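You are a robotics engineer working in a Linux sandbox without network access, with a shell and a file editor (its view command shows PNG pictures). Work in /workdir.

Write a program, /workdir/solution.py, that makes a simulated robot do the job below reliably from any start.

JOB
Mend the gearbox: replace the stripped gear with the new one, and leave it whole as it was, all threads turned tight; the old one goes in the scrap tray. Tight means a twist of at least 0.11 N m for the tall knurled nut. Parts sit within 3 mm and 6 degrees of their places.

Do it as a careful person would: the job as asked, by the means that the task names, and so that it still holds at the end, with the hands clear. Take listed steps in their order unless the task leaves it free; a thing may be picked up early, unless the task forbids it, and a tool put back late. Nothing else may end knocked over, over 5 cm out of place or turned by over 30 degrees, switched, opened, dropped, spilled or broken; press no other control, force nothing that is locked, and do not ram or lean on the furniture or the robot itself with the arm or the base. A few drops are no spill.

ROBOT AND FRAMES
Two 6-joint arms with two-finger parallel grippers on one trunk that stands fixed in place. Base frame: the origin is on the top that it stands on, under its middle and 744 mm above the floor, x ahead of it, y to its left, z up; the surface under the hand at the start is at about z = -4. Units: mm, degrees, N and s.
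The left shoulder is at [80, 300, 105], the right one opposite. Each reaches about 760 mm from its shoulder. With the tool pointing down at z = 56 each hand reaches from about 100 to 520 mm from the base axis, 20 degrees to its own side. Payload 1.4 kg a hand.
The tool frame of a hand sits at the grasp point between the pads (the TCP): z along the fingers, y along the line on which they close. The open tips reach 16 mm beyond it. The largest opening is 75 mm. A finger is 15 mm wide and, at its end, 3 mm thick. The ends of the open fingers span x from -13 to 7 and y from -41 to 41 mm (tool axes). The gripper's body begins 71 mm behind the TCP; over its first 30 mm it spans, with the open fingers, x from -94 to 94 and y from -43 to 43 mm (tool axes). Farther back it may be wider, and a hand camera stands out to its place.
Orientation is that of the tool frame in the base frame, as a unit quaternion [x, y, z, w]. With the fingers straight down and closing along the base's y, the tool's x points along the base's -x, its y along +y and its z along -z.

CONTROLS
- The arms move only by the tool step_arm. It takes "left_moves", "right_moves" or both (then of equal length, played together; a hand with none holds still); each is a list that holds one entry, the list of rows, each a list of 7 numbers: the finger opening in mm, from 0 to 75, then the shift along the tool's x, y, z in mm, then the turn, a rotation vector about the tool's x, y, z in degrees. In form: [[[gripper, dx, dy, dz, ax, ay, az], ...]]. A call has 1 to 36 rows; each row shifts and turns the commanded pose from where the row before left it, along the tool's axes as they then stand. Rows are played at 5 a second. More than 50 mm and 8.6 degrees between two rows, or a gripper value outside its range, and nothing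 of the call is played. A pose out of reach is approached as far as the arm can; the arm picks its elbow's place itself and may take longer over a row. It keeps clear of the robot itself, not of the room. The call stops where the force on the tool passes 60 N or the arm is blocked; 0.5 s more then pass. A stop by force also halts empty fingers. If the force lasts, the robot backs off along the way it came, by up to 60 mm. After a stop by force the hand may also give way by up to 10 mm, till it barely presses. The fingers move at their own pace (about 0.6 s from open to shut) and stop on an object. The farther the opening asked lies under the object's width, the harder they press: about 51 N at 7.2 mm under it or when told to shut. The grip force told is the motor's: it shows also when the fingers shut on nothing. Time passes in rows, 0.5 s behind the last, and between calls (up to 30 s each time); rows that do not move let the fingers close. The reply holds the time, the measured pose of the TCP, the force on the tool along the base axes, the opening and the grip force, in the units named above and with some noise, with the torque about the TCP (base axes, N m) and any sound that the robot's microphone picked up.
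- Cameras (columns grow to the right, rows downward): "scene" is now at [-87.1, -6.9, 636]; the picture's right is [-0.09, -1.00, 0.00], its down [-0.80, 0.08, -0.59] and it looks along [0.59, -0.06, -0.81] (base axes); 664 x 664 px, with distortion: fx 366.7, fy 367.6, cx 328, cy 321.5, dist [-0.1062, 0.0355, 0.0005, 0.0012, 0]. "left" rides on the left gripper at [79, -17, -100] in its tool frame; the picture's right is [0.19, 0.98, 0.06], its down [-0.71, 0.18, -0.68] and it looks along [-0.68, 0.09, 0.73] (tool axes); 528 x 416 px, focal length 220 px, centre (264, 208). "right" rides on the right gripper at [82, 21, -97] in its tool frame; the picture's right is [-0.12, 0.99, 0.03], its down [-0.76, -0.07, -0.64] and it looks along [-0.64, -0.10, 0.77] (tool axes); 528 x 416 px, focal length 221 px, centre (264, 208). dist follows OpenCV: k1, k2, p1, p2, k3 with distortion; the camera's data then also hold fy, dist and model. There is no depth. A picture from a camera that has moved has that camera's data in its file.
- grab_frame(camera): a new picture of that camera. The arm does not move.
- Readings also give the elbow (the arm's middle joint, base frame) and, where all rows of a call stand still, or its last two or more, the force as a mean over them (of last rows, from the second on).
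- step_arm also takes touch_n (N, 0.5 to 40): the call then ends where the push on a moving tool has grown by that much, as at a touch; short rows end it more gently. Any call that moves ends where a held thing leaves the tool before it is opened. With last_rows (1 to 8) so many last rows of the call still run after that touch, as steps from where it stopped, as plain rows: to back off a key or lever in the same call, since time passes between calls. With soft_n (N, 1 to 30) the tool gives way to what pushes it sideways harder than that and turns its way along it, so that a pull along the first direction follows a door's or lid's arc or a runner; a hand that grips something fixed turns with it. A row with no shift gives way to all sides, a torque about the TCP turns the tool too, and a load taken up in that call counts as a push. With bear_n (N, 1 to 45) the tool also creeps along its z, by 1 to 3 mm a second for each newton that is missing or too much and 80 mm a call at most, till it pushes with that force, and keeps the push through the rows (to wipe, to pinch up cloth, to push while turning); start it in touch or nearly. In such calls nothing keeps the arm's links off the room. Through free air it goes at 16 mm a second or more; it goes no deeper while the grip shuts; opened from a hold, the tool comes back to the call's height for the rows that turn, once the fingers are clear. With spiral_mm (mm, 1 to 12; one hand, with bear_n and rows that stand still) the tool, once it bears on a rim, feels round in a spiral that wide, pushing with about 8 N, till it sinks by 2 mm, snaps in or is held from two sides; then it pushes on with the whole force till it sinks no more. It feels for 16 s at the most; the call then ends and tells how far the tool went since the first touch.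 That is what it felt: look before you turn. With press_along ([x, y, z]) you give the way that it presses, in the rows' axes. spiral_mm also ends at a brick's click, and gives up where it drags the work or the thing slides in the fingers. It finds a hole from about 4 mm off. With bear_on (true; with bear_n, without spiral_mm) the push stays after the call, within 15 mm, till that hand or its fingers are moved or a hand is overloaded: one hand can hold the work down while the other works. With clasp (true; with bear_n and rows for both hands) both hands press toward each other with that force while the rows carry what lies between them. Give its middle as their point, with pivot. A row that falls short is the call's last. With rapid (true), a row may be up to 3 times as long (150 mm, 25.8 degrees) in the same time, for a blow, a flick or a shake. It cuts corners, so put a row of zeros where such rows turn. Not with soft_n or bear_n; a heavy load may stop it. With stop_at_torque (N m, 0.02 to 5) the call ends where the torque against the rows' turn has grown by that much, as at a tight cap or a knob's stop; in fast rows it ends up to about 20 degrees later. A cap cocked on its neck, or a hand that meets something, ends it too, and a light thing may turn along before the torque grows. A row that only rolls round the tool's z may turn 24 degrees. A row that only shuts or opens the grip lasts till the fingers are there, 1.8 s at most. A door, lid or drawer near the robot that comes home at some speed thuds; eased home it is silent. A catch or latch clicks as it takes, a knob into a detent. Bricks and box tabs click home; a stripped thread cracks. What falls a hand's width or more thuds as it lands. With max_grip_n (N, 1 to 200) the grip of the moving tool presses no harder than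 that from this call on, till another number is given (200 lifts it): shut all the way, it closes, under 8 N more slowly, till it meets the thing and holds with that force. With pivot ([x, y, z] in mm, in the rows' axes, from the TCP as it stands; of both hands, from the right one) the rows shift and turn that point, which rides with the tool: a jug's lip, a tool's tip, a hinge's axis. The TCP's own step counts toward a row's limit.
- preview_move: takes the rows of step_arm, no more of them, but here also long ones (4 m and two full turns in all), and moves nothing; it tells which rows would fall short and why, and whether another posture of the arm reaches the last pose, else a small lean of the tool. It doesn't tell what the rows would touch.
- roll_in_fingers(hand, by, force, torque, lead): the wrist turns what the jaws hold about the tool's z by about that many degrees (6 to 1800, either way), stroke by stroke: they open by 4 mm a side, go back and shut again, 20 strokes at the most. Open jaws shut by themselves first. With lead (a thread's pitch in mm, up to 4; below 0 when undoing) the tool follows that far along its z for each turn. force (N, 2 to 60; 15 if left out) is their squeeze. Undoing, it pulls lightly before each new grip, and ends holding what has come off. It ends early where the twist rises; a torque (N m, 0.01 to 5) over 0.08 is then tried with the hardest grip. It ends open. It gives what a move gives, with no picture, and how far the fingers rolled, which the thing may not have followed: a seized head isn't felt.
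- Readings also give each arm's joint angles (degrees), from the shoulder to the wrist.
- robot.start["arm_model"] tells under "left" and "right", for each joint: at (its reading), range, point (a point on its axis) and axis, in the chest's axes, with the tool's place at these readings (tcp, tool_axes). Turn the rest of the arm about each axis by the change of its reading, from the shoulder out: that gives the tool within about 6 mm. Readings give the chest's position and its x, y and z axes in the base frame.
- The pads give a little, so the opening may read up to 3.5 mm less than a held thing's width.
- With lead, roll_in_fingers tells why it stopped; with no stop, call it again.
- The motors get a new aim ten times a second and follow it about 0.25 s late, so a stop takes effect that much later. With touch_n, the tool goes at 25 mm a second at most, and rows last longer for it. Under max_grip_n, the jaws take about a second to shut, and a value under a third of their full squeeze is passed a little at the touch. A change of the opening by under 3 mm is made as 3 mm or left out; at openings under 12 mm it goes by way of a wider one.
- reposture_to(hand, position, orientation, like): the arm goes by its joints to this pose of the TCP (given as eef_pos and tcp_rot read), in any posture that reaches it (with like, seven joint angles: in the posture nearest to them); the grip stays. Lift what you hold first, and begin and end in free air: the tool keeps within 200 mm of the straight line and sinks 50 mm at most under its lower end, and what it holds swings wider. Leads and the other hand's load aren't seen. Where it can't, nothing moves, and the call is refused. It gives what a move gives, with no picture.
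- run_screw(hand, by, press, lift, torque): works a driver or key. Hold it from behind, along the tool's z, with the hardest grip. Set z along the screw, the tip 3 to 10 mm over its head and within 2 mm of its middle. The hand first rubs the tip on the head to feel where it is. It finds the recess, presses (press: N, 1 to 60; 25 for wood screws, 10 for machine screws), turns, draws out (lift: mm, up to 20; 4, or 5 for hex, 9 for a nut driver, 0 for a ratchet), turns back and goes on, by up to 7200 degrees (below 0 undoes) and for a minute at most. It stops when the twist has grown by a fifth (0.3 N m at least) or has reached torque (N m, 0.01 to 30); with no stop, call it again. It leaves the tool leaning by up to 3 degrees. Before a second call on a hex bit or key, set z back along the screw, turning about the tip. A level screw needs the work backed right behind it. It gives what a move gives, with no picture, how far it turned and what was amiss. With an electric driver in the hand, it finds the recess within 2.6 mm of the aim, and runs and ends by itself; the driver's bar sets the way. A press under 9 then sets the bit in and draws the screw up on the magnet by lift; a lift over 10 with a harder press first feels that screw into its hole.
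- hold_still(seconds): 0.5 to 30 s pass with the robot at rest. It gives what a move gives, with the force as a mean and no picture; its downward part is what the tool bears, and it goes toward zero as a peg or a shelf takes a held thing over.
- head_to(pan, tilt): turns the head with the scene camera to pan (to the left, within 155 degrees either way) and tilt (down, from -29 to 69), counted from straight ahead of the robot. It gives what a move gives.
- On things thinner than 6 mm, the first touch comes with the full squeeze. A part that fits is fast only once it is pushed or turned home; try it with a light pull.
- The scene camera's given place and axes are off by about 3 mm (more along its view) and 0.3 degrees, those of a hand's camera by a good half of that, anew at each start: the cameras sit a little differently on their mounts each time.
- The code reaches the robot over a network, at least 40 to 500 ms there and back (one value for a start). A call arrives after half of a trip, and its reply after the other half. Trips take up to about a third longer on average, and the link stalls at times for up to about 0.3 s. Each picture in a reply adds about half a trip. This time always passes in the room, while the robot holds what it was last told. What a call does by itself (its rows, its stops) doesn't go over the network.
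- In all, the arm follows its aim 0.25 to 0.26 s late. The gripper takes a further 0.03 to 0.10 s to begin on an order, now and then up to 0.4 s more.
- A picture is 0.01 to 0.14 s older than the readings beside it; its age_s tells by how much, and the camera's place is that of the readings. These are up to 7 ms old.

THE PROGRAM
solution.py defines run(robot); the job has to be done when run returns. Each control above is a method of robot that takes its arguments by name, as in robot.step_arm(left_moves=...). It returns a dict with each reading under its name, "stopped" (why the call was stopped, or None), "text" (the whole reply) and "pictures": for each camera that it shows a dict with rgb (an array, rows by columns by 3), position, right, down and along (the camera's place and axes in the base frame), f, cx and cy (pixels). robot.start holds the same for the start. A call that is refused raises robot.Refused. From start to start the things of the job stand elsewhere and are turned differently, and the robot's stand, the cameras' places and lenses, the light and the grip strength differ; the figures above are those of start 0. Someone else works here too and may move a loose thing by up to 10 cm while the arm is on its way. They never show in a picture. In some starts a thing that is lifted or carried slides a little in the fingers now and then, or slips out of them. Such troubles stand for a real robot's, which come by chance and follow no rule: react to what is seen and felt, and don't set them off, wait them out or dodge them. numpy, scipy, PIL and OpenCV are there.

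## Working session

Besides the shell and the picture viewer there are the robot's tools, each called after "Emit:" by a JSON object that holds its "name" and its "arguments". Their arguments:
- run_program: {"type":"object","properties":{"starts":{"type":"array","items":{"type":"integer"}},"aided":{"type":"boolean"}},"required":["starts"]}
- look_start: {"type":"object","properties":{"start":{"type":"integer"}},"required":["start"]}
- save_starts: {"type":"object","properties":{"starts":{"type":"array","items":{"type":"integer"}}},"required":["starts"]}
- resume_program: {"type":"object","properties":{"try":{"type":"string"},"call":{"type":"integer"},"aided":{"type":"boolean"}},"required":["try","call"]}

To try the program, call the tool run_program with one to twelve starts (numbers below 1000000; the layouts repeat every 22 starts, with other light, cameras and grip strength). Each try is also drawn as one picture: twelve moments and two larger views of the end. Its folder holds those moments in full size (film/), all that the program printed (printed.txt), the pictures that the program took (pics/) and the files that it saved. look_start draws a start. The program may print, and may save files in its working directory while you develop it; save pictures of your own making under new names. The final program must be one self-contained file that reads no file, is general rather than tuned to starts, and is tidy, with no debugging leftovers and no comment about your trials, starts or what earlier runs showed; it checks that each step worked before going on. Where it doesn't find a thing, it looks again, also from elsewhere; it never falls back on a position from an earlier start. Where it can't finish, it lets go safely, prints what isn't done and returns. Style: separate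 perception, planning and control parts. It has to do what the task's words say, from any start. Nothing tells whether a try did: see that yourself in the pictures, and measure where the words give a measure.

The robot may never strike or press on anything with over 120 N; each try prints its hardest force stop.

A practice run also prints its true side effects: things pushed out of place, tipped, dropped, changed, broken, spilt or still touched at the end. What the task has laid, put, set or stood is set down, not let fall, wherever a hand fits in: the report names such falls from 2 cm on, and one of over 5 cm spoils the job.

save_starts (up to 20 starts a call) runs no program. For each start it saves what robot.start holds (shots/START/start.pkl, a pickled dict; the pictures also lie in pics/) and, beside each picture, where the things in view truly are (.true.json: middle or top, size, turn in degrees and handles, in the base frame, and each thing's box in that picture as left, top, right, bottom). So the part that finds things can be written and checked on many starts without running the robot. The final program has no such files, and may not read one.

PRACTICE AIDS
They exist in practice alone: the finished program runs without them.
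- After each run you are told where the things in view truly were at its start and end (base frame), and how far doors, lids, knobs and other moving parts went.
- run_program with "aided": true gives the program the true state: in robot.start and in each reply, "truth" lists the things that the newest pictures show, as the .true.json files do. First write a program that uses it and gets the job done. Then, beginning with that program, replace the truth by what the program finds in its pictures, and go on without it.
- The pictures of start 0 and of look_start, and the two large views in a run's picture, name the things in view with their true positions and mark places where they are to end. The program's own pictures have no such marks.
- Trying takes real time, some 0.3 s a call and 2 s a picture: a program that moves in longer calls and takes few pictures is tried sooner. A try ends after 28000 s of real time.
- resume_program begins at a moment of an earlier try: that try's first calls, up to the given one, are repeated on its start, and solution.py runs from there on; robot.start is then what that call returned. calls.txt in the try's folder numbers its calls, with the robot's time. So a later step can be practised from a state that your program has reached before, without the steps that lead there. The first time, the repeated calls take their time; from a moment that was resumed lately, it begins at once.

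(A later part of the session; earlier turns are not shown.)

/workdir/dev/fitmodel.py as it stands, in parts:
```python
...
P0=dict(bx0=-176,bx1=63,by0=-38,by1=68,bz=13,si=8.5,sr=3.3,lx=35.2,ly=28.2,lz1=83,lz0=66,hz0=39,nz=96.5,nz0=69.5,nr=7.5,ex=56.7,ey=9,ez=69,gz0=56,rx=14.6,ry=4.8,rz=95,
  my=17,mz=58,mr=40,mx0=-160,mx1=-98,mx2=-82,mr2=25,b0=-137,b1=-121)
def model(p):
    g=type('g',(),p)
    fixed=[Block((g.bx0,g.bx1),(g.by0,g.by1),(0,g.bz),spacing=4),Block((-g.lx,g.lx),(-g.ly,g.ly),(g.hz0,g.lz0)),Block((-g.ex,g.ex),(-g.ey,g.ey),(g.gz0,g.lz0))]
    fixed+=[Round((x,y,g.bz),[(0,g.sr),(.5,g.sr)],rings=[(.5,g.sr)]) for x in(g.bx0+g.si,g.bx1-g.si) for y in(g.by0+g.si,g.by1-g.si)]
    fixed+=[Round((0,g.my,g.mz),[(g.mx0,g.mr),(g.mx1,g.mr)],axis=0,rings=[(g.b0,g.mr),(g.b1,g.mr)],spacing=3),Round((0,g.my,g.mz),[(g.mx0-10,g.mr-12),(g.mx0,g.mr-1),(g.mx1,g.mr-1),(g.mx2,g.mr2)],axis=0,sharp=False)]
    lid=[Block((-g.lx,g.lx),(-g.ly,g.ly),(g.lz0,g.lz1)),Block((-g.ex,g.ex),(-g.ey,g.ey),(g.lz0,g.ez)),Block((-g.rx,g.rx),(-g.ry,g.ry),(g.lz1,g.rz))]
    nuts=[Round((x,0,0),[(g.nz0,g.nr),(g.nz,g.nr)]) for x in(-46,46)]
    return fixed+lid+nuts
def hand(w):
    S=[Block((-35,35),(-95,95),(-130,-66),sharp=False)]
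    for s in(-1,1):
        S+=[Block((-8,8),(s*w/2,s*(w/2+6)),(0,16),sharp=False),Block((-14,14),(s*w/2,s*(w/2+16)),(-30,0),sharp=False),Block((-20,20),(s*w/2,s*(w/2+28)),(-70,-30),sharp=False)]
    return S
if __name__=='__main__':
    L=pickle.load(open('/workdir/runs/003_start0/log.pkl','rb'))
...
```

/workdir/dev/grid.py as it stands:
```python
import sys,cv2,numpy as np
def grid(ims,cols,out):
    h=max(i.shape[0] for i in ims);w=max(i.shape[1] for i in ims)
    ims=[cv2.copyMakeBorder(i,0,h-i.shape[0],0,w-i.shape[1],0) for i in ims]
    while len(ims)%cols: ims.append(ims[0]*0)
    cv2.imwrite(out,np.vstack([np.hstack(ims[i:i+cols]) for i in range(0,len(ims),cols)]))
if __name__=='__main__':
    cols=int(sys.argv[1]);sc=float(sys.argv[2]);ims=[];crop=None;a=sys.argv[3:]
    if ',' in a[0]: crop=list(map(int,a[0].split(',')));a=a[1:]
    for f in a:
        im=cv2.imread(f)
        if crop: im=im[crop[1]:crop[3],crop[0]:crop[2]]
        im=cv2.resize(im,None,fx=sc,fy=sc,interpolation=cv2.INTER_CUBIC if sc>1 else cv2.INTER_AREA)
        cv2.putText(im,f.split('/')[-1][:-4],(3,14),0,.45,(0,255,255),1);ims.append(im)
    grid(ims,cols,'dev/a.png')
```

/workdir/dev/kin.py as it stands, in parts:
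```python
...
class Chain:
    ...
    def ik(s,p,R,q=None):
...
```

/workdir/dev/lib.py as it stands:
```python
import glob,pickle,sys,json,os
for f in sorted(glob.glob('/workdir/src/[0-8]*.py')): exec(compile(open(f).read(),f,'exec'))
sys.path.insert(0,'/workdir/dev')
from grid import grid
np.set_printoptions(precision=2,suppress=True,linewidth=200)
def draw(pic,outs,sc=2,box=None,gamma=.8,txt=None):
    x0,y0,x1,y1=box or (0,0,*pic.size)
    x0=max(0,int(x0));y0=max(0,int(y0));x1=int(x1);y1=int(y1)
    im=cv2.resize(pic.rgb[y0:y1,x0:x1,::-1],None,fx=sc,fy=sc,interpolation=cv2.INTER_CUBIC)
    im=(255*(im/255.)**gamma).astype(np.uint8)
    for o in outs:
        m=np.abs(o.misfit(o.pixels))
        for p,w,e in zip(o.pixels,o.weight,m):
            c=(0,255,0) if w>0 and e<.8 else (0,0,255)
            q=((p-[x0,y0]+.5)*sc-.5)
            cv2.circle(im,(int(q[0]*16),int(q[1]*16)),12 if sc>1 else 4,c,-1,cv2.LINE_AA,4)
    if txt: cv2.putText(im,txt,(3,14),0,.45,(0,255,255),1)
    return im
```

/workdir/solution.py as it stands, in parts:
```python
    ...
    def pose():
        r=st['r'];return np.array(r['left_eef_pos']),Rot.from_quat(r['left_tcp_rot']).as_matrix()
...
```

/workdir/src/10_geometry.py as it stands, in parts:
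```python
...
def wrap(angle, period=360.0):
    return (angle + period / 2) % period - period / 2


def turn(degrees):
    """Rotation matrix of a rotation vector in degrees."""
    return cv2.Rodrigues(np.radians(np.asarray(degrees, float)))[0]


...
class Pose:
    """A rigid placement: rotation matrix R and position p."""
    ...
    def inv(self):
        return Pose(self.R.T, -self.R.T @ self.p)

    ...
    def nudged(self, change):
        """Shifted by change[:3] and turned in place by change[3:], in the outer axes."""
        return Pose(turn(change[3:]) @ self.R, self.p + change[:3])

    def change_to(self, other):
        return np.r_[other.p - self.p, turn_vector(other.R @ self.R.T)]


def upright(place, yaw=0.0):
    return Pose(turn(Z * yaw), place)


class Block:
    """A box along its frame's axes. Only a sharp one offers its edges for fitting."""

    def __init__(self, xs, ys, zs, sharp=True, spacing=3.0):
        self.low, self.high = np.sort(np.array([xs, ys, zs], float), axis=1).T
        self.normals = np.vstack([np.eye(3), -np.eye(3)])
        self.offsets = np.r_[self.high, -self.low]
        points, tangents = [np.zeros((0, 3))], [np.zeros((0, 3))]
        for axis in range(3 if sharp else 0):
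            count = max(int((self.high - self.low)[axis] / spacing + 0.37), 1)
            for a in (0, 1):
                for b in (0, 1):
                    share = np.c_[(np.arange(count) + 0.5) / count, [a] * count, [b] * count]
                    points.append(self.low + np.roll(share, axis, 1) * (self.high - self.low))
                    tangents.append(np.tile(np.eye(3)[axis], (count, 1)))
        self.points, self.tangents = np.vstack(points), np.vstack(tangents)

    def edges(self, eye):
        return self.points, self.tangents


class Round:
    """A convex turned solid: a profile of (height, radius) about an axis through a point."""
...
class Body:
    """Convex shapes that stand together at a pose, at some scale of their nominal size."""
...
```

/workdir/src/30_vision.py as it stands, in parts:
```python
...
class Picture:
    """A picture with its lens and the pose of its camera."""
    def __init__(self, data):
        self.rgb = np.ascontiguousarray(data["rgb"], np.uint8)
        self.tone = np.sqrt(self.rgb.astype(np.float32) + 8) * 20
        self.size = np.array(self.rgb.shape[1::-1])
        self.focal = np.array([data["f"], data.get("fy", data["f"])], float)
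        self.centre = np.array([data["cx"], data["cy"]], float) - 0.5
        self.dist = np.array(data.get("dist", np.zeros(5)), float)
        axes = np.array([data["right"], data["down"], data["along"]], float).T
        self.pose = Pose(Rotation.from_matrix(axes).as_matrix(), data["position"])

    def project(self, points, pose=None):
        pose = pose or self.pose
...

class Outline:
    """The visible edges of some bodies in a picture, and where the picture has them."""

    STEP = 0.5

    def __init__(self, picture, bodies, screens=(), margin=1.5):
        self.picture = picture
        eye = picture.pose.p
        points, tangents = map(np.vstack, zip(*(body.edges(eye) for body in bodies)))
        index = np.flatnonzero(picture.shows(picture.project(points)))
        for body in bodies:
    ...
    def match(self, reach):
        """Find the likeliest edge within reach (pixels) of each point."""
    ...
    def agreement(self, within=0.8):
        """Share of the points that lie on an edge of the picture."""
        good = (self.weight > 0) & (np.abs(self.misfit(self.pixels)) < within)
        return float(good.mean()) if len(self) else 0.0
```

View /workdir/dev/a.png

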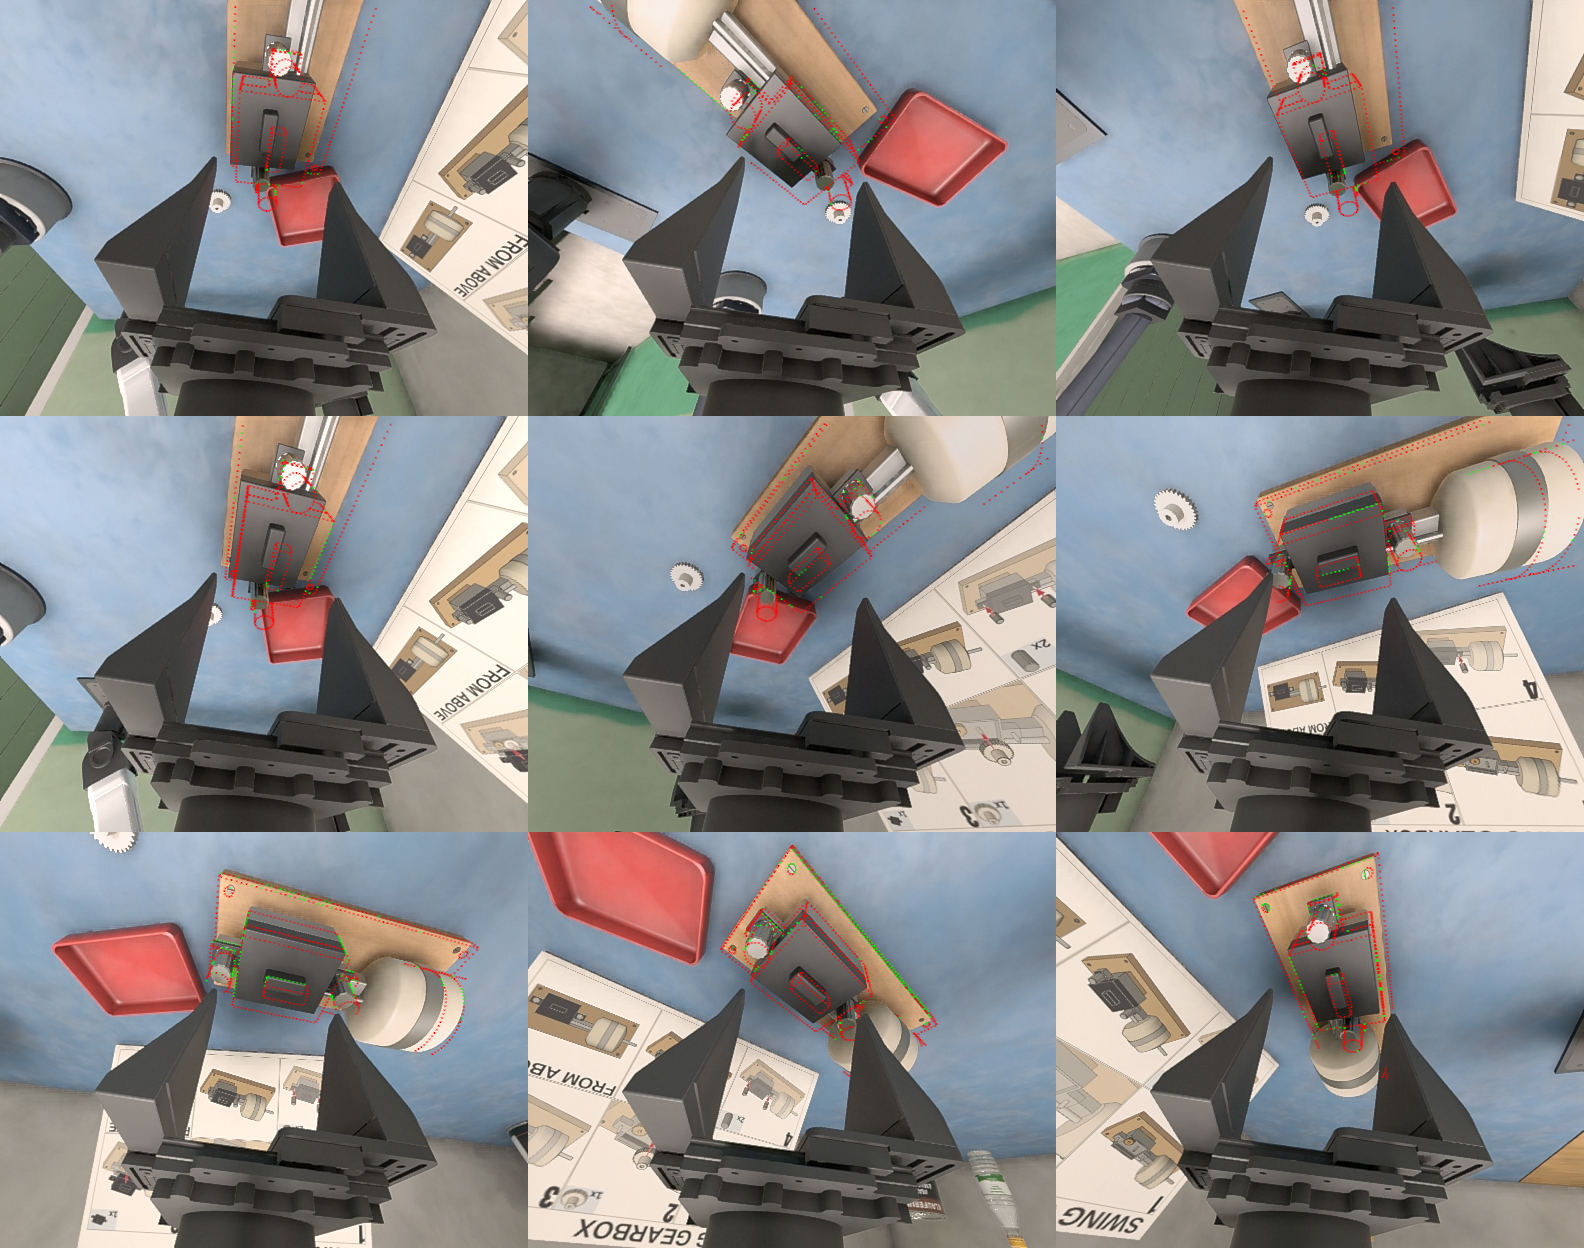

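```bash
cd /workdir; python3 - <<'E'
s=open('src/30_vision.py').read()
s=s.replace('''        self.pose = Pose(Rotation.from_matrix(axes).as_matrix(), data["position"])
''','''        self.pose = Pose(Rotation.from_matrix(axes).as_matrix(), data["position"])
        self._edge_maps = None
''')
s=s.replace('''

class Outline:''','''
    def edge_distance(self, pixels, across):
        """Pixels from each place to the nearest edge that faces the given way."""
        if self._edge_maps is None:
            self._edge_maps = self._map_edges()
        facing = np.round(np.arctan2(across[..., 1], across[..., 0]) * 12 / np.pi).astype(int) % 12
        at = np.clip(np.round(pixels), 0, self.size - 1).astype(int)
        return self._edge_maps[facing, at[..., 1], at[..., 0]]

    def _map_edges(self):
        smooth = cv2.GaussianBlur(self.tone, (0, 0), 0.7)
        dx, dy = cv2.Sobel(smooth, cv2.CV_32F, 1, 0), cv2.Sobel(smooth, cv2.CV_32F, 0, 1)
        edges = cv2.Canny(dx.astype(np.int16), dy.astype(np.int16), 22, 45, L2gradient=True) > 0
        facing = np.degrees(np.arctan2(2 * (dx * dy).sum(2), (dx * dx - dy * dy).sum(2))) / 2
        maps = np.array([
            cv2.distanceTransform(np.uint8(~edges | (np.abs(wrap(facing - 15 * k, 180)) > 18)),
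                                  cv2.DIST_L2, 3) for k in range(12)])
        maps[:, [0, -1]] = maps[:, :, [0, -1]] = 6
        return np.minimum(maps, 99)


class Outline:''')
s+='''

def seek(outline, pivot, spread, rng, count=1500):
    """Random search for the small rigid motion that lays an outline on the picture's edges.

    The motion is a shift and a turn about the pivot; spread times a unit normal vector is a
    likely one."""
    picture = outline.picture
    pick = rng.permutation(len(outline))[:220]
    arms, across = outline.points[pick] - pivot, outline.across[pick]

    def pixels(draws):
        motion = draws @ spread.T
        turns = Rotation.from_rotvec(motion[:, 3:], degrees=True).as_matrix()
        return picture.project(arms @ turns.transpose(0, 2, 1) + pivot + motion[:, None, :3])

    size = spread.shape[1]
    slopes = (pixels(np.eye(size) * 0.01) - outline.pixels[pick]).reshape(size, -1) * 100
    power, ways = np.linalg.eigh(slopes @ slopes.T / len(pick))
    draws = rng.normal(size=(count * 2, size))
    draws[0] = 0
    blur = np.clip(np.sqrt(power[-1]) / 3, 2, 8)
    while True:
        score = np.mean(1 / (1 + (picture.edge_distance(pixels(draws), across) / blur) ** 2), 1)
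        best = draws[np.argsort(0.002 * (draws ** 2).sum(1) - score)[:count // 30]]
        if blur < 1.3:
            return spread @ best[0]
        blur *= 0.78
        jitter = ways / np.sqrt(4 + 2 * np.maximum(power, 0) / blur ** 2)
        draws = np.repeat(best, 20, 0)
        draws = np.vstack([best, draws + rng.normal(size=draws.shape) @ jitter.T])


def solve_step(outline, pixels_of, values, prior_pull, prior_weight, softness):
    """One robust Gauss-Newton step on matched edges; also returns the edges' information."""
    misfit = outline.misfit(pixels_of(values))
    slopes = np.array([(outline.misfit(pixels_of(values + 0.01 * way)) - misfit) * 100
                       for way in np.eye(len(values))]).T
    weight = outline.weight / (1 + (misfit / softness) ** 2) ** 2 / max(softness, 0.7) ** 2
    information = slopes.T @ (weight[:, None] * slopes)
    step = np.linalg.solve(information + prior_weight, prior_pull - slopes.T @ (weight * misfit))
    return values + step, information


def fit_motion(picture, outline_at, pivot, spread, start=None, reaches=(4, 3, 2, 2, 1.5)):
    """Refine the rigid motion of an outline about a pivot; outline_at(motion) draws it afresh.

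    Returns the motion, the last outline and the motion's covariance."""
    size = spread.shape[1]
    draw = np.zeros(size) if start is None else np.linalg.lstsq(spread, start, rcond=None)[0]
    information = np.zeros((size, size))
    for reach in reaches:
        outline = outline_at(about(pivot, spread @ draw)).match(reach)
        if len(outline) < 6:
            break
        rest = about(pivot, spread @ draw).inv(outline.points)
        for _ in range(3):
            draw, information = solve_step(
                outline, lambda d: picture.project(about(pivot, spread @ d)(rest)),
                draw, -draw, np.eye(size), 0.45 * reach)
    covariance = spread @ np.linalg.inv(information + np.eye(size)) @ spread.T
    return spread @ draw, outline_at(about(pivot, spread @ draw)).match(1.5), covariance
'''
open('src/30_vision.py','w').write(s)
s=open('src/10_geometry.py').read()
s=s.replace('''class Block:''','''def about(pivot, motion):
    """The rigid motion that turns by motion[3:] about the pivot and shifts by motion[:3]."""
    R = turn(motion[3:])
    return Pose(R, pivot + motion[:3] - R @ pivot)


class Block:''')
open('src/10_geometry.py','w').write(s)
s=open('dev/fitmodel.py').read()
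s=s[:s.index("if __name__")]
s+='''
rng=np.random.default_rng(0)
def locate(pic,T,bodies,screens,sd=(7,7,7,3.5,3.5,3.5),n=3):
    # returns the corrected tool pose
    spread=np.diag(sd).astype(float);best=None
    f=lambda m:Outline(pic,[b.at(m@b.pose) for b in bodies],screens)
    for i in range(n):
        m=seek(f(Pose()),T.p,spread,rng)
        m,o,c=fit_motion(pic,f,T.p,spread,m)
        if best is None or o.agreement()>best[1].agreement(): best=m,o,c
    D=about(T.p,best[0]).inv
    pic.pose=D@pic.pose
    return D@T,best[1],best[2]
def adjust(views,P,free,model,reaches=(5,4,3,2,2,1.5,1.5,1.5),prior=.05,camprior=1e-3):
    # views: dict(pic,G,s,screens(in camera frame),kw)
    P=dict(P)
    for reach in reaches:
        n=len(free);N=n+6*len(views);H=np.eye(N)*camprior;H[:n,:n]=np.eye(n)*prior;g=np.zeros(N);cache={}
        for i,v in enumerate(views):
            pic=v['pic'];kw=v.get('kw',())
            if kw not in cache: cache[kw]=[model(P,*kw)]+[model({**P,k:P[k]+1e-4},*kw) for k in free]
            ms=cache[kw]
            o=Outline(pic,[Body(ms[0],v['G'],v['s'])],[b.at(pic.pose@b.pose) for b in v['screens']]+v.get('wscreens',[])).match(reach);v['o']=o
            r=o.misfit(o.pixels);J=np.zeros((len(o),n+6))
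            for j,k in enumerate(free):
                J[:,j]=(o.misfit(pic.project(Body(ms[j+1],v['G'],v['s']).edges(pic.pose.p)[0][o.index]))-r)*1e4
            for j in range(6): J[:,n+j]=(o.misfit(pic.project(o.points,pic.pose.nudged(np.eye(6)[j]*1e-3)))-r)*1e3*(not v.get('fix'))
            w=o.weight/(1+(r/(.45*reach))**2)**2
            ix=np.r_[np.arange(n),n+6*i+np.arange(6)].astype(int)
            H[np.ix_(ix,ix)]+=J.T@(w[:,None]*J);g[ix]-=J.T@(w*r)
        d=np.linalg.solve(H,g)
        for j,k in enumerate(free):P[k]+=d[j]
        for i,v in enumerate(views): v['pic'].pose=v['pic'].pose.nudged(d[n+6*i:n+6*i+6])
    sd=np.sqrt(np.diag(np.linalg.inv(H)))[:n]*.4
    print(','.join(f'{k}={P[k]:.2f}' for k in free));print('sd',{k:round(float(x),2) for k,x in zip(free,sd) if x>.15})
    return P
if __name__=='__main__':
    L=pickle.load(open('/workdir/runs/003_start0/log.pkl','rb'))
    G=upright([326.4,124,-4],-96.5);s=.985
    views=[]
    for k,a,r in L:
        if k!='pic':last=r;continue
        if a!='left':continue
        pic=Picture(r['pictures']['left']);T=Pose(Rotation.from_quat(last['left_tcp_rot']).as_matrix(),last['left_eef_pos'])
        M=T.inv@pic.pose
        Tt,o,c=locate(pic,T,[Body(model(P0),G,s)],[Body(hand(75),T)])
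        print(T.change_to(Tt),o.agreement())
        views.append(dict(pic=pic,G=G,s=s,screens=[Body(hand(75),M.inv)],T=T,M=M))
    free=[k for k in P0 if k not in('mx0','mx1','mx2','mr2')]
    P=adjust(views,P0,free,model,(6,6,5,5,4,4,3,3,3))
    P=adjust(views,P,free,model)
    for v in views: print(v['T'].change_to(v['pic'].pose@v['M'].inv),v['o'].agreement())
    grid([draw(v['pic'],[v['o']],2,(140,0,500,250)) for v in views[1:] if v is not views[2] and v is not views[7]],2,'/workdir/dev/a.png')
'''
open('dev/fitmodel.py','w').write(s)
E
cd dev; time python3 fitmodel.py
```

```text
[  3.94 -10.49   5.43  -0.13  -5.27  -4.94] 0.74375
[ -0.41 -16.8    8.15   1.34  -6.57  -4.91] 0.6576576576576577
[  2.82 -13.38   6.85   0.63  -5.82  -4.44] 0.7380952380952381
[  2.83 -12.     4.11   0.59  -5.42  -4.77] 0.7681159420289855
[ 3.17 -7.11  2.19 -0.57 -5.21 -4.64] 0.725177304964539
[ 1.59 -4.83  0.79 -0.02 -5.09 -4.89] 0.656441717791411
[-0.5  -4.4   0.24  1.35 -4.63 -4.81] 0.658465991316932
[-2.9  -3.25  0.43  1.2  -5.05 -4.7 ] 0.7972222222222223
[-4.07 -3.81 -0.66  1.13 -4.9  -4.81] 0.7028231797919762
bx0=-171.32,bx1=61.60,by0=-38.24,by1=65.87,bz=16.28,si=8.65,sr=3.06,lx=35.10,ly=28.48,lz1=80.59,lz0=63.70,hz0=37.95,nz=92.88,nz0=65.89,nr=7.26,ex=56.00,ey=8.30,ez=64.33,gz0=52.36,rx=14.60,ry=4.90,rz=91.52,my=19.32,mz=55.55,mr=40.09,b0=-146.27,b1=-127.60
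sd {'bx0': 0.26, 'bz': 0.18, 'lz1': 0.26, 'lz0': 0.25, 'hz0': 0.25, 'nz': 0.28, 'nz0': 0.29, 'ez': 0.28, 'gz0': 0.29, 'rz': 0.28, 'mz': 0.27, 'b0': 0.19}
bx0=-170.70,bx1=61.54,by0=-38.17,by1=65.66,bz=16.05,si=8.64,sr=3.08,lx=35.02,ly=28.43,lz1=80.00,lz0=63.15,hz0=37.59,nz=92.14,nz0=66.81,nr=7.43,ex=55.82,ey=8.30,ez=63.27,gz0=51.79,rx=14.61,ry=4.90,rz=90.88,my=19.01,mz=55.44,mr=39.88,b0=-145.64,b1=-127.04
sd {'bx0': 0.28, 'bz': 0.19, 'lz1': 0.28, 'lz0': 0.26, 'hz0': 0.26, 'nz': 0.29, 'nz0': 0.31, 'ez': 0.29, 'gz0': 0.3, 'rz': 0.3, 'mz': 0.3, 'b0': 0.21, 'b1': 0.16}
[  3.32 -11.34   1.61   0.39  -5.52  -4.47] 0.8288100208768268
[  1.46 -15.16   4.91   0.18  -4.94  -4.53] 0.8003597122302158
[  2.68 -12.95   3.4    0.23  -5.53  -4.26] 0.7799564270152506
[  2.5  -11.82   1.27   0.38  -5.62  -4.56] 0.8125
[ 2.51 -8.53 -0.79  0.64 -5.68 -4.73] 0.8339100346020761
[ 0.74 -6.18 -2.46  1.19 -5.86 -4.72] 0.828125
[-1.47 -4.59 -3.42  1.6  -5.79 -4.81] 0.8637015781922525
[-3.11 -3.51 -4.02  1.94 -5.59 -4.61] 0.8918918918918919
[-4.4  -4.82 -3.23  2.38 -5.1  -4.49] 0.8026905829596412
real	0m10.069s
user	0m9.018s
sys	0m0.555s
```

View /workdir/dev/a.png

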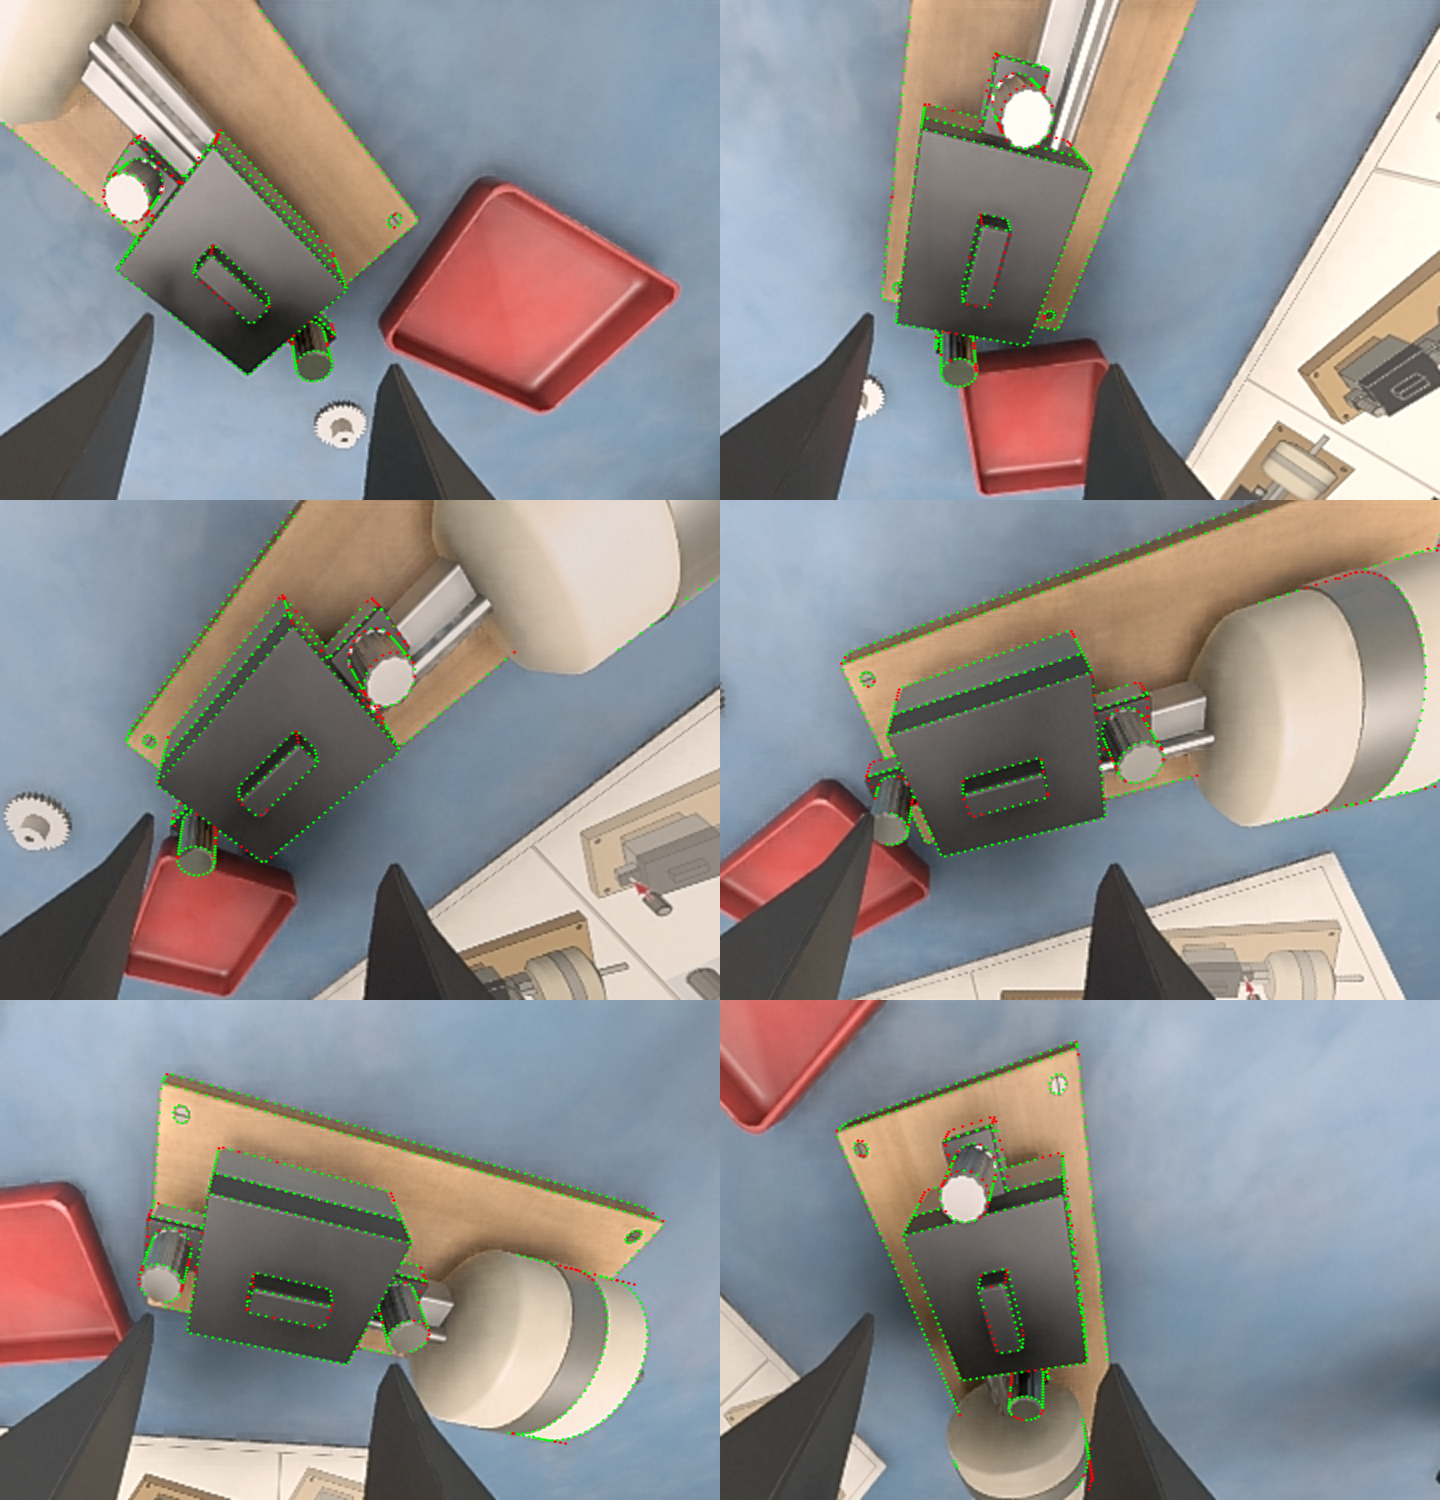

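```bash
cd /workdir; ls runs/003_start0/film; python3 - <<'E'
import json,numpy as np,cv2,glob
rows=[]
for s in range(22):
    t=json.load(open(f'shots/{s}/pics/000_scene.true.json'))['things']
    g=lambda n:[x for x in t if x['name']==n]
    l=g('gearbox lid')[0];n=g('tall knurled nut');e=g('new gear')[0];z=e['foot_top_z'][0]
    rows.append([l['size'][0],l['size'][1],l['size'][2],l['foot_top_z'][0]-z,l['foot_top_z'][1]-z,np.hypot(*(np.array(n[0]['centre'])-n[1]['centre'])[:2]),min(x['foot_top_z'][0] for x in n)-z,min(x['foot_top_z'][1] for x in n)-z,n[0]['size'][0],n[0]['size'][2],e['size'][0],e['size'][2]])
rows=np.array(rows);print(np.round((rows/rows[:,:1]*114).mean(0),2),np.round(np.median(rows/rows[:,:1]*114,0),2),(rows/rows[:,:1]*114).std(0).round(2))
f=sorted(glob.glob('runs/003_start0/film/*'));print(cv2.imread(f[0]).shape,cv2.imread('runs/003_start0/film.png').shape)
E
python3 dev/grid.py 1 0.8 runs/003_start0/film.png
```

```text
00_0s.png
01_7s.png
02_7s.png
03_18s.png
04_23s.png
05_29s.png
06_34s.png
07_39s.png
08_44s.png
09_55s.png
10_61s.png
11_63s.png
[114.    57.87  28.98  66.6   95.53  92.69  70.74  97.81  15.42  27.07
  34.8   23.11] [114.    57.99  29.    66.58  95.49  92.64  70.62  97.65  15.5   27.03
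  34.85  23.1 ] [0.   0.31 0.25 0.37 0.38 0.51 0.54 0.7  0.27 0.25 0.31 0.26]
(400, 640, 3) (1000, 1280, 3)
```

View /workdir/dev/a.png

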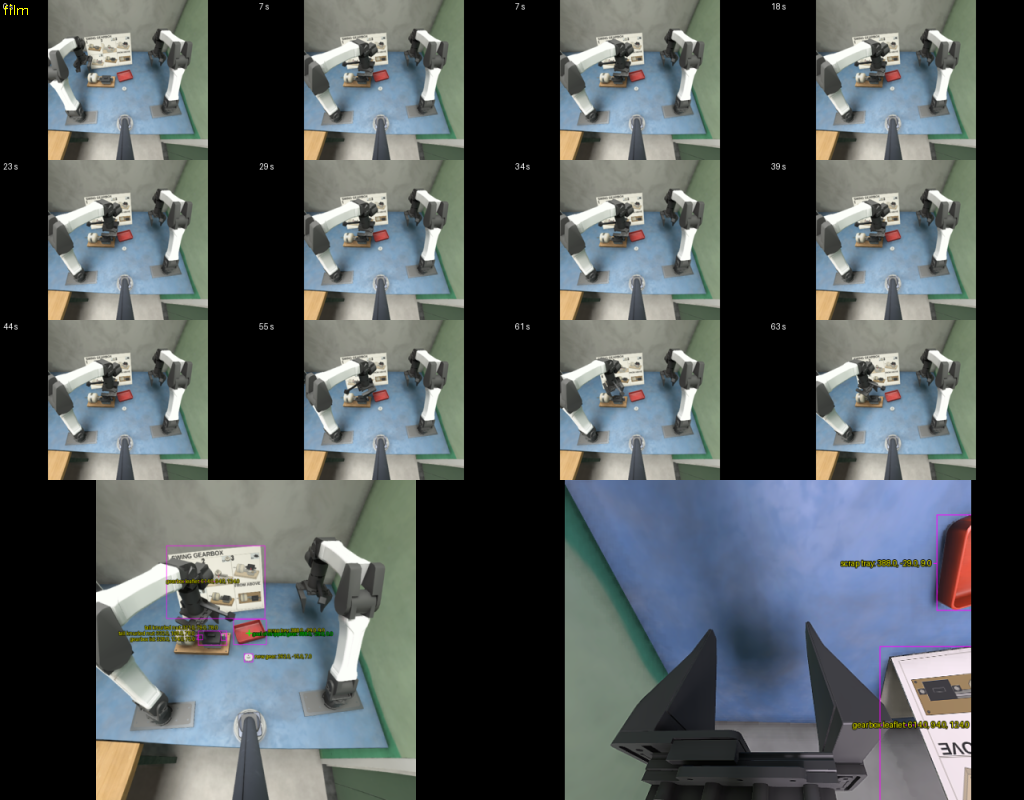

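```bash
cd /workdir; python3 - <<'E'
k=open('dev/kin.py').read();k=k[:k.index("if __name__")]
open('solution.py','w').write(k+'''
LOG=[]
def down(az):
    a=np.radians(az)
    x=np.array([np.cos(a),np.sin(a),0]);z=np.array([0,0,-1.])
    return np.c_[x,np.cross(z,x),z]
def run(robot):
    s=robot.start
    LOG.append(('start',None,s))
    st={'r':s}
    def pose(h):
        r=st['r'];return np.array(r[h+'_eef_pos']),Rot.from_quat(r[h+'_tcp_rot']).as_matrix()
    def step(h,rows,**k):
        r=robot.step_arm(**{h+'_moves':[rows]},**k);st['r']=r
        LOG.append(('step',(rows,k),r))
        if r['stopped']:print(r['stopped'])
        return r
    def go(h,p,R,g=75):
        p0,R0=pose(h)
        rv=Rot.from_matrix(R0.T@R).as_rotvec()
        n=int(max(np.linalg.norm(p-p0)/25,np.degrees(np.linalg.norm(rv))/8))+1
        rows=[];Rc=R0
        for i in range(n):
            rows.append([g,*map(float,Rc.T@(p-p0)/n),*map(float,np.degrees(rv)/n)])
            Rc=Rc@Rot.from_rotvec(rv/n).as_matrix()
        return step(h,rows+[[g,0,0,0,0,0,0]]*3)
    def pic(c):
        r=robot.grab_frame(camera=c);LOG.append(('pic',c,r));return r
    lid=[t for t in s['truth'] if t['name']=='gearbox lid'][0]
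    c=np.array(lid['centre'])
    rng=np.random.default_rng(int(c[0]))
    for h,sg,N in(('left',1,26),('right',-1,12)):
        ch=Chain(s['arm_model'][h],np.array(s['chest position']))
        step(h,[[75,0,0,-20,0,0,0]]*2)
        home=pose(h)
        for i in range(N):
            while True:
                p=c+[rng.uniform(-130,10),rng.uniform(-90,70)-(sg<0)*80,rng.uniform(60,95)]
                out=p-[60,sg*300,0];out[2]=0;out/=np.linalg.norm(out);side=np.cross(out,[0,0,1])
                az=np.degrees(np.arctan2(-out[1],-out[0]))+105*np.sin(2*np.pi*i/N)
                big=rng.random()<.5
                R=Rot.from_rotvec(side*rng.uniform(-5,30 if big else 5)+out*rng.uniform(-15,15)*big,degrees=True).as_matrix()@down(az)
                q,e=ch.ik(p,R)
                if e<.1 and p[0]>170 and (q>ch.rng[:,0]+4).all() and (q<ch.rng[:,1]-4).all() and q[2]>40:break
            go(h,p,R,[75,75,50,30,16,75,0][i%7]);pic(h)
            if i%6==3:pic('scene')
        go(h,np.array([300,sg*300,160.]),down(180))
    pickle.dump(LOG,open('log.pkl','wb'))
''')
E
```

```text
(no output)
```

Emit:
{"name": "run_program", "arguments": {"starts": [0,2,4,5,13,22], "aided": true}}

```text
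start 0: the program ran to its end; ended at 105 s after 86 calls; force stops 0; side effects: none; picture: runs/004_start0/film.png
truly, at the start (base frame, mm): new gear middle [262.0, -15.0, 7.0], turned 78.0 degrees; gearbox lid middle [326.0, 124.0, 75.0], turned -96.0 degrees; tall knurled nut middle [332.0, 169.0, 78.0], turned -96.0 degrees; tall knurled nut middle [321.0, 79.0, 78.0], turned -96.0 degrees; scrap top [388.0, -29.0, 0.0], turned 103.0 degrees; scrap tray middle [388.0, -29.0, 9.0], turned 103.0 degrees; gearbox leaflet middle [614.0, 94.0, 124.0], turned -86.0 degrees
truly, at the end (base frame, mm): new gear middle [262.0, -15.0, 7.0], turned 78.0 degrees; gearbox lid middle [326.0, 124.0, 75.0], turned -96.0 degrees; tall knurled nut middle [332.0, 169.0, 78.0], turned -96.0 degrees; tall knurled nut middle [321.0, 79.0, 78.0], turned -96.0 degrees; scrap top [388.0, -29.0, 0.0], turned 103.0 degrees; scrap tray middle [388.0, -29.0, 9.0], turned 103.0 degrees; gearbox leaflet middle [614.0, 94.0, 124.0], turned -86.0 degrees

start 2: the program ran to its end; ended at 116 s after 86 calls; force stops 0; side effects: none; picture: runs/004_start2/film.png
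truly, at the start (base frame, mm): new gear middle [136.0, -21.0, 2.0], turned -174.0 degrees; gearbox lid middle [228.0, 48.0, 72.0], turned -85.0 degrees; tall knurled nut middle [225.0, 94.0, 75.0], turned -85.0 degrees; tall knurled nut middle [232.0, 1.0, 75.0], turned -85.0 degrees; scrap top [335.0, -157.0, -5.0], turned -85.0 degrees; scrap tray middle [335.0, -157.0, 4.0], turned -85.0 degrees; gearbox leaflet middle [513.0, 88.0, 130.0], turned -92.0 degrees
truly, at the end (base frame, mm): new gear middle [136.0, -21.0, 2.0], turned -174.0 degrees; gearbox lid middle [228.0, 48.0, 72.0], turned -85.0 degrees; tall knurled nut middle [225.0, 94.0, 75.0], turned -85.0 degrees; tall knurled nut middle [232.0, 1.0, 75.0], turned -85.0 degrees; scrap top [335.0, -157.0, -5.0], turned -85.0 degrees; scrap tray middle [335.0, -157.0, 4.0], turned -85.0 degrees; gearbox leaflet middle [513.0, 88.0, 130.0], turned -92.0 degrees

start 4: the program ran to its end; ended at 119 s after 86 calls; force stops 0; side effects: none; picture: runs/004_start4/film.png
truly, at the start (base frame, mm): new gear middle [217.0, 112.0, 6.0], turned 177.0 degrees; gearbox lid middle [289.0, 142.0, 78.0], turned -87.0 degrees; tall knurled nut middle [287.0, 189.0, 82.0], turned 153.0 degrees; tall knurled nut middle [292.0, 94.0, 82.0], turned 94.0 degrees; scrap top [369.0, 4.0, -2.0], turned -163.0 degrees; gearbox leaflet middle [589.0, 135.0, 125.0], turned -88.0 degrees; scrap tray middle [369.0, 4.0, 8.0], turned -163.0 degrees
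truly, at the end (base frame, mm): new gear middle [217.0, 112.0, 6.0], turned 177.0 degrees; gearbox lid middle [289.0, 142.0, 78.0], turned -87.0 degrees; tall knurled nut middle [287.0, 189.0, 82.0], turned 153.0 degrees; tall knurled nut middle [292.0, 94.0, 82.0], turned 94.0 degrees; scrap top [369.0, 4.0, -2.0], turned -163.0 degrees; gearbox leaflet middle [589.0, 135.0, 125.0], turned -88.0 degrees; scrap tray middle [369.0, 4.0, 8.0], turned -163.0 degrees

start 5: the program ran to its end; ended at 113 s after 86 calls; force stops 0; side effects: none; picture: runs/004_start5/film.png
truly, at the start (base frame, mm): new gear middle [225.0, 32.0, 11.0], turned 131.0 degrees; gearbox lid middle [274.0, 107.0, 77.0], turned -91.0 degrees; tall knurled nut middle [275.0, 151.0, 81.0], turned 70.0 degrees; tall knurled nut middle [273.0, 62.0, 80.0], turned -91.0 degrees; scrap top [359.0, -94.0, 3.0], turned -88.0 degrees; gearbox leaflet middle [567.0, 239.0, 131.0], turned -95.0 degrees; scrap tray middle [359.0, -94.0, 13.0], turned -88.0 degrees
truly, at the end (base frame, mm): new gear middle [225.0, 32.0, 11.0], turned 131.0 degrees; gearbox lid middle [274.0, 107.0, 77.0], turned -91.0 degrees; tall knurled nut middle [275.0, 151.0, 81.0], turned 70.0 degrees; tall knurled nut middle [273.0, 62.0, 80.0], turned -91.0 degrees; scrap top [359.0, -94.0, 3.0], turned -88.0 degrees; scrap tray middle [359.0, -94.0, 13.0], turned -88.0 degrees; gearbox leaflet middle [567.0, 239.0, 131.0], turned -95.0 degrees

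start 13: the program ran to its end; ended at 111 s after 86 calls; force stops 0; side effects: none; picture: runs/004_start13/film.png
truly, at the start (base frame, mm): new gear middle [134.0, 24.0, 3.0], turned -22.0 degrees; gearbox lid middle [295.0, 27.0, 75.0], turned -87.0 degrees; tall knurled nut middle [293.0, 74.0, 79.0], turned 7.0 degrees; tall knurled nut middle [298.0, -21.0, 78.0], turned 174.0 degrees; scrap top [379.0, -154.0, -5.0], turned -70.0 degrees; scrap tray middle [379.0, -154.0, 4.0], turned -70.0 degrees; gearbox leaflet middle [612.0, -4.0, 122.0], turned -84.0 degrees
truly, at the end (base frame, mm): new gear middle [134.0, 24.0, 3.0], turned -22.0 degrees; gearbox lid middle [295.0, 27.0, 75.0], turned -87.0 degrees; tall knurled nut middle [293.0, 74.0, 79.0], turned 7.0 degrees; tall knurled nut middle [298.0, -21.0, 78.0], turned 174.0 degrees; scrap top [379.0, -154.0, -5.0], turned -70.0 degrees; scrap tray middle [379.0, -154.0, 4.0], turned -70.0 degrees; gearbox leaflet middle [612.0, -4.0, 122.0], turned -84.0 degrees

start 22: the program ran to its end; ended at 108 s after 86 calls; force stops 0; side effects: none; picture: runs/004_start22/film.png
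truly, at the start (base frame, mm): new gear middle [262.0, -15.0, 7.0], turned 78.0 degrees; gearbox lid middle [326.0, 124.0, 75.0], turned -96.0 degrees; tall knurled nut middle [332.0, 169.0, 78.0], turned -96.0 degrees; tall knurled nut middle [321.0, 79.0, 78.0], turned -96.0 degrees; scrap top [388.0, -29.0, 0.0], turned 103.0 degrees; scrap tray middle [388.0, -29.0, 9.0], turned 103.0 degrees; gearbox leaflet middle [614.0, 94.0, 124.0], turned -86.0 degrees
truly, at the end (base frame, mm): new gear middle [262.0, -15.0, 7.0], turned 78.0 degrees; gearbox lid middle [326.0, 124.0, 75.0], turned -96.0 degrees; tall knurled nut middle [332.0, 169.0, 78.0], turned -96.0 degrees; tall knurled nut middle [321.0, 79.0, 78.0], turned -96.0 degrees; scrap top [388.0, -29.0, 0.0], turned 103.0 degrees; scrap tray middle [388.0, -29.0, 9.0], turned 103.0 degrees; gearbox leaflet middle [614.0, 94.0, 124.0], turned -86.0 degrees
```

```bash
cd /workdir/dev; cat > fit2.py <<'E'
from fitmodel import *
P0=dict(bx0=-181,bx1=65,by0=-40,by1=69,bz=17,si=9,sr=3.2,lx=37,ly=30,hx=37,hy=30,lz1=87,lz0=69,hz0=41,nz=101,nz0=73,nr=7.8,ex=59,ey=9,gx=59,gy=9,ez=73,gz0=57,rx=15.4,ry=5.1,rz=99,
  my=20,mz=60,mr=42,br=42.4,mx0=-170,mx1=-110,mx2=-90,mr2=25,b0=-153,b1=-133)
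def model(p,nuts=True):
    g=type('g',(),p)
    fixed=[Block((g.bx0,g.bx1),(g.by0,g.by1),(0,g.bz),spacing=4),Block((-g.hx,g.hx),(-g.hy,g.hy),(g.hz0,g.lz0)),Block((-g.gx,g.gx),(-g.gy,g.gy),(g.gz0,g.lz0))]
    fixed+=[Round((x,y,g.bz),[(0,g.sr),(.5,g.sr)],rings=[(.5,g.sr)]) for x in(g.bx0+g.si,g.bx1-g.si) for y in(g.by0+g.si,g.by1-g.si)]
    fixed+=[Round((0,g.my,g.mz),[(g.mx0,g.mr),(g.mx1,g.mr)],axis=0,rings=[(g.b0,g.br),(g.b1,g.br)],spacing=3),Round((0,g.my,g.mz),[(g.mx0-10,g.mr-12),(g.mx0,g.mr-1),(g.mx1,g.mr-1),(g.mx2,g.mr2)],axis=0,sharp=False),Block((-90,-37),(5,32),(42,60),sharp=False)]
    lid=[Block((-g.lx,g.lx),(-g.ly,g.ly),(g.lz0,g.lz1)),Block((-g.ex,g.ex),(-g.ey,g.ey),(g.lz0,g.ez)),Block((-g.rx,g.rx),(-g.ry,g.ry),(g.lz1,g.rz))]
    nuts=[Round((x,0,0),[(g.nz0,g.nr),(g.nz,g.nr)],sharp=nuts) for x in(-48,48)]
    return fixed+lid+nuts
def truthG(t):
    g=lambda n:[x for x in t if x['name']==n]
    l=g('gearbox lid')[0];n=g('tall knurled nut')
    c=np.mean([x['centre'] for x in [l]+n],0);c[2]=g('scrap tray')[0]['foot_top_z'][0]
    return upright(c,l['yaw']),l['size'][0]/118
if __name__=='__main__':
  views=[]
  for st in (0,2,4,5,13,22):
    L=pickle.load(open(f'/workdir/runs/004_start{st}/log.pkl','rb'))
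    G,s=truthG(L[0][2]['truth']);ag=[]
    for k,a,r in L:
        if k!='pic':last=r;continue
        if a=='scene':continue
        pic=Picture(r['pictures'][a]);T=Pose(Rotation.from_quat(last[a+'_tcp_rot']).as_matrix(),last[a+'_eef_pos'])
        M=T.inv@pic.pose;w=last[a+'_width'];read=pic.pose
        Tt,o,c=locate(pic,T,[Body(model(P0),G,s)],[Body(hand(w),T)],n=2)
        ag.append((round(o.agreement(),2)));pic._edge_maps=None;pic.tone=pic.tone.astype(np.float32)
        views.append(dict(pic=pic,G=G,s=s,screens=[Body(hand(w),M.inv)],T=T,M=M,st=st,arm=a,last=last,read=read,kw=(st in(0,2,22),),ag=o.agreement(),start={k:v for k,v in L[0][2].items() if k!='pictures'}))
    print(st,ag)
  views=[v for v in views if v['ag']>.5]
  free=[k for k in P0 if k not in('mx0','mx1','mx2','mr2','lx')]
  P=adjust(views,P0,free,model,(3,3,2,2,2,1.5,1.5,1.5,1.5,1.5))
  P=adjust(views,P,free,model,(1.5,)*6)
  print(np.mean([v['o'].agreement() for v in views]))
  for v in views: v['pic'].tone=None;v.pop('o')
  pickle.dump((P,views),open('views.pkl','wb'))
E
time python3 fit2.py
```

```text
0 [0.78, 0.75, 0.81, 0.84, 0.82, 0.83, 0.74, 0.91, 0.81, 0.81, 0.81, 0.78, 0.72, 0.79, 0.73, 0.79, 0.83, 0.85, 0.86, 0.85, 0.71, 0.9, 0.82, 0.85, 0.8, 0.85, 0.81, 0.72, 0.81, 0.68, 0.7, 0.78, 0.78, 0.82, 0.81, 0.64, 0.89, 0.69]
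2 [0.78, 0.73, 0.76, 0.83, 0.81, 0.82, 0.79, 0.82, 0.81, 0.83, 0.84, 0.78, 0.75, 0.81, 0.75, 0.7, 0.63, 0.69, 0.76, 0.71, 0.76, 0.72, 0.68, 0.67, 0.78, 0.68, 0.8, 0.86, 0.86, 0.84, 0.77, 0.81, 0.89, 0.87, 0.9, 0.83, 0.79, 0.83]
4 [0.79, 0.83, 0.81, 0.9, 0.89, 0.91, 0.9, 0.83, 0.84, 0.8, 0.85, 0.84, 0.84, 0.87, 0.83, 0.84, 0.88, 0.81, 0.84, 0.8, 0.92, 0.89, 0.82, 0.83, 0.84, 0.82, 0.8, 0.77, 0.74, 0.77, 0.73, 0.77, 0.8, 0.78, 0.76, 0.75, 0.8, 0.83]
5 [0.73, 0.77, 0.77, 0.81, 0.87, 0.82, 0.78, 0.87, 0.8, 0.83, 0.83, 0.87, 0.8, 0.82, 0.79, 0.68, 0.72, 0.79, 0.87, 0.77, 0.75, 0.79, 0.79, 0.8, 0.77, 0.72, 0.8, 0.75, 0.83, 0.83, 0.83, 0.84, 0.77, 0.84, 0.78, 0.81, 0.82, 0.8]
13 [0.78, 0.87, 0.86, 0.88, 0.92, 0.88, 0.86, 0.78, 0.87, 0.86, 0.89, 0.9, 0.83, 0.8, 0.84, 0.84, 0.88, 0.82, 0.85, 0.74, 0.87, 0.8, 0.8, 0.83, 0.84, 0.87, 0.77, 0.79, 0.74, 0.8, 0.69, 0.74, 0.84, 0.83, 0.78, 0.76, 0.82, 0.81]
22 [0.78, 0.76, 0.83, 0.84, 0.85, 0.81, 0.76, 0.86, 0.86, 0.84, 0.78, 0.82, 0.76, 0.81, 0.75, 0.75, 0.89, 0.84, 0.86, 0.89, 0.71, 0.86, 0.69, 0.89, 0.84, 0.85, 0.8, 0.79, 0.84, 0.67, 0.75, 0.86, 0.82, 0.85, 0.83, 0.78, 0.7, 0.77]
bx0=-180.34,bx1=65.04,by0=-40.07,by1=69.82,bz=17.52,si=9.26,sr=3.14,ly=29.87,hx=36.88,hy=29.87,lz1=85.51,lz0=68.61,hz0=40.55,nz=99.04,nz0=71.87,nr=7.91,ex=59.14,ey=8.89,gx=56.94,gy=8.76,ez=71.45,gz0=56.06,rx=15.56,ry=5.01,rz=96.68,my=20.48,mz=58.93,mr=42.23,br=42.39,b0=-153.78,b1=-133.78
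sd {}
bx0=-180.35,bx1=65.04,by0=-40.07,by1=69.84,bz=17.52,si=9.26,sr=3.13,ly=29.87,hx=36.88,hy=29.87,lz1=85.51,lz0=68.61,hz0=40.56,nz=99.05,nz0=71.87,nr=7.92,ex=59.14,ey=8.88,gx=56.94,gy=8.76,ez=71.46,gz0=56.06,rx=15.55,ry=5.01,rz=96.68,my=20.48,mz=58.94,mr=42.23,br=42.39,b0=-153.73,b1=-133.78
sd {}
0.8656322051418998
real	2m36.285s
user	2m43.862s
sys	0m3.958s
```

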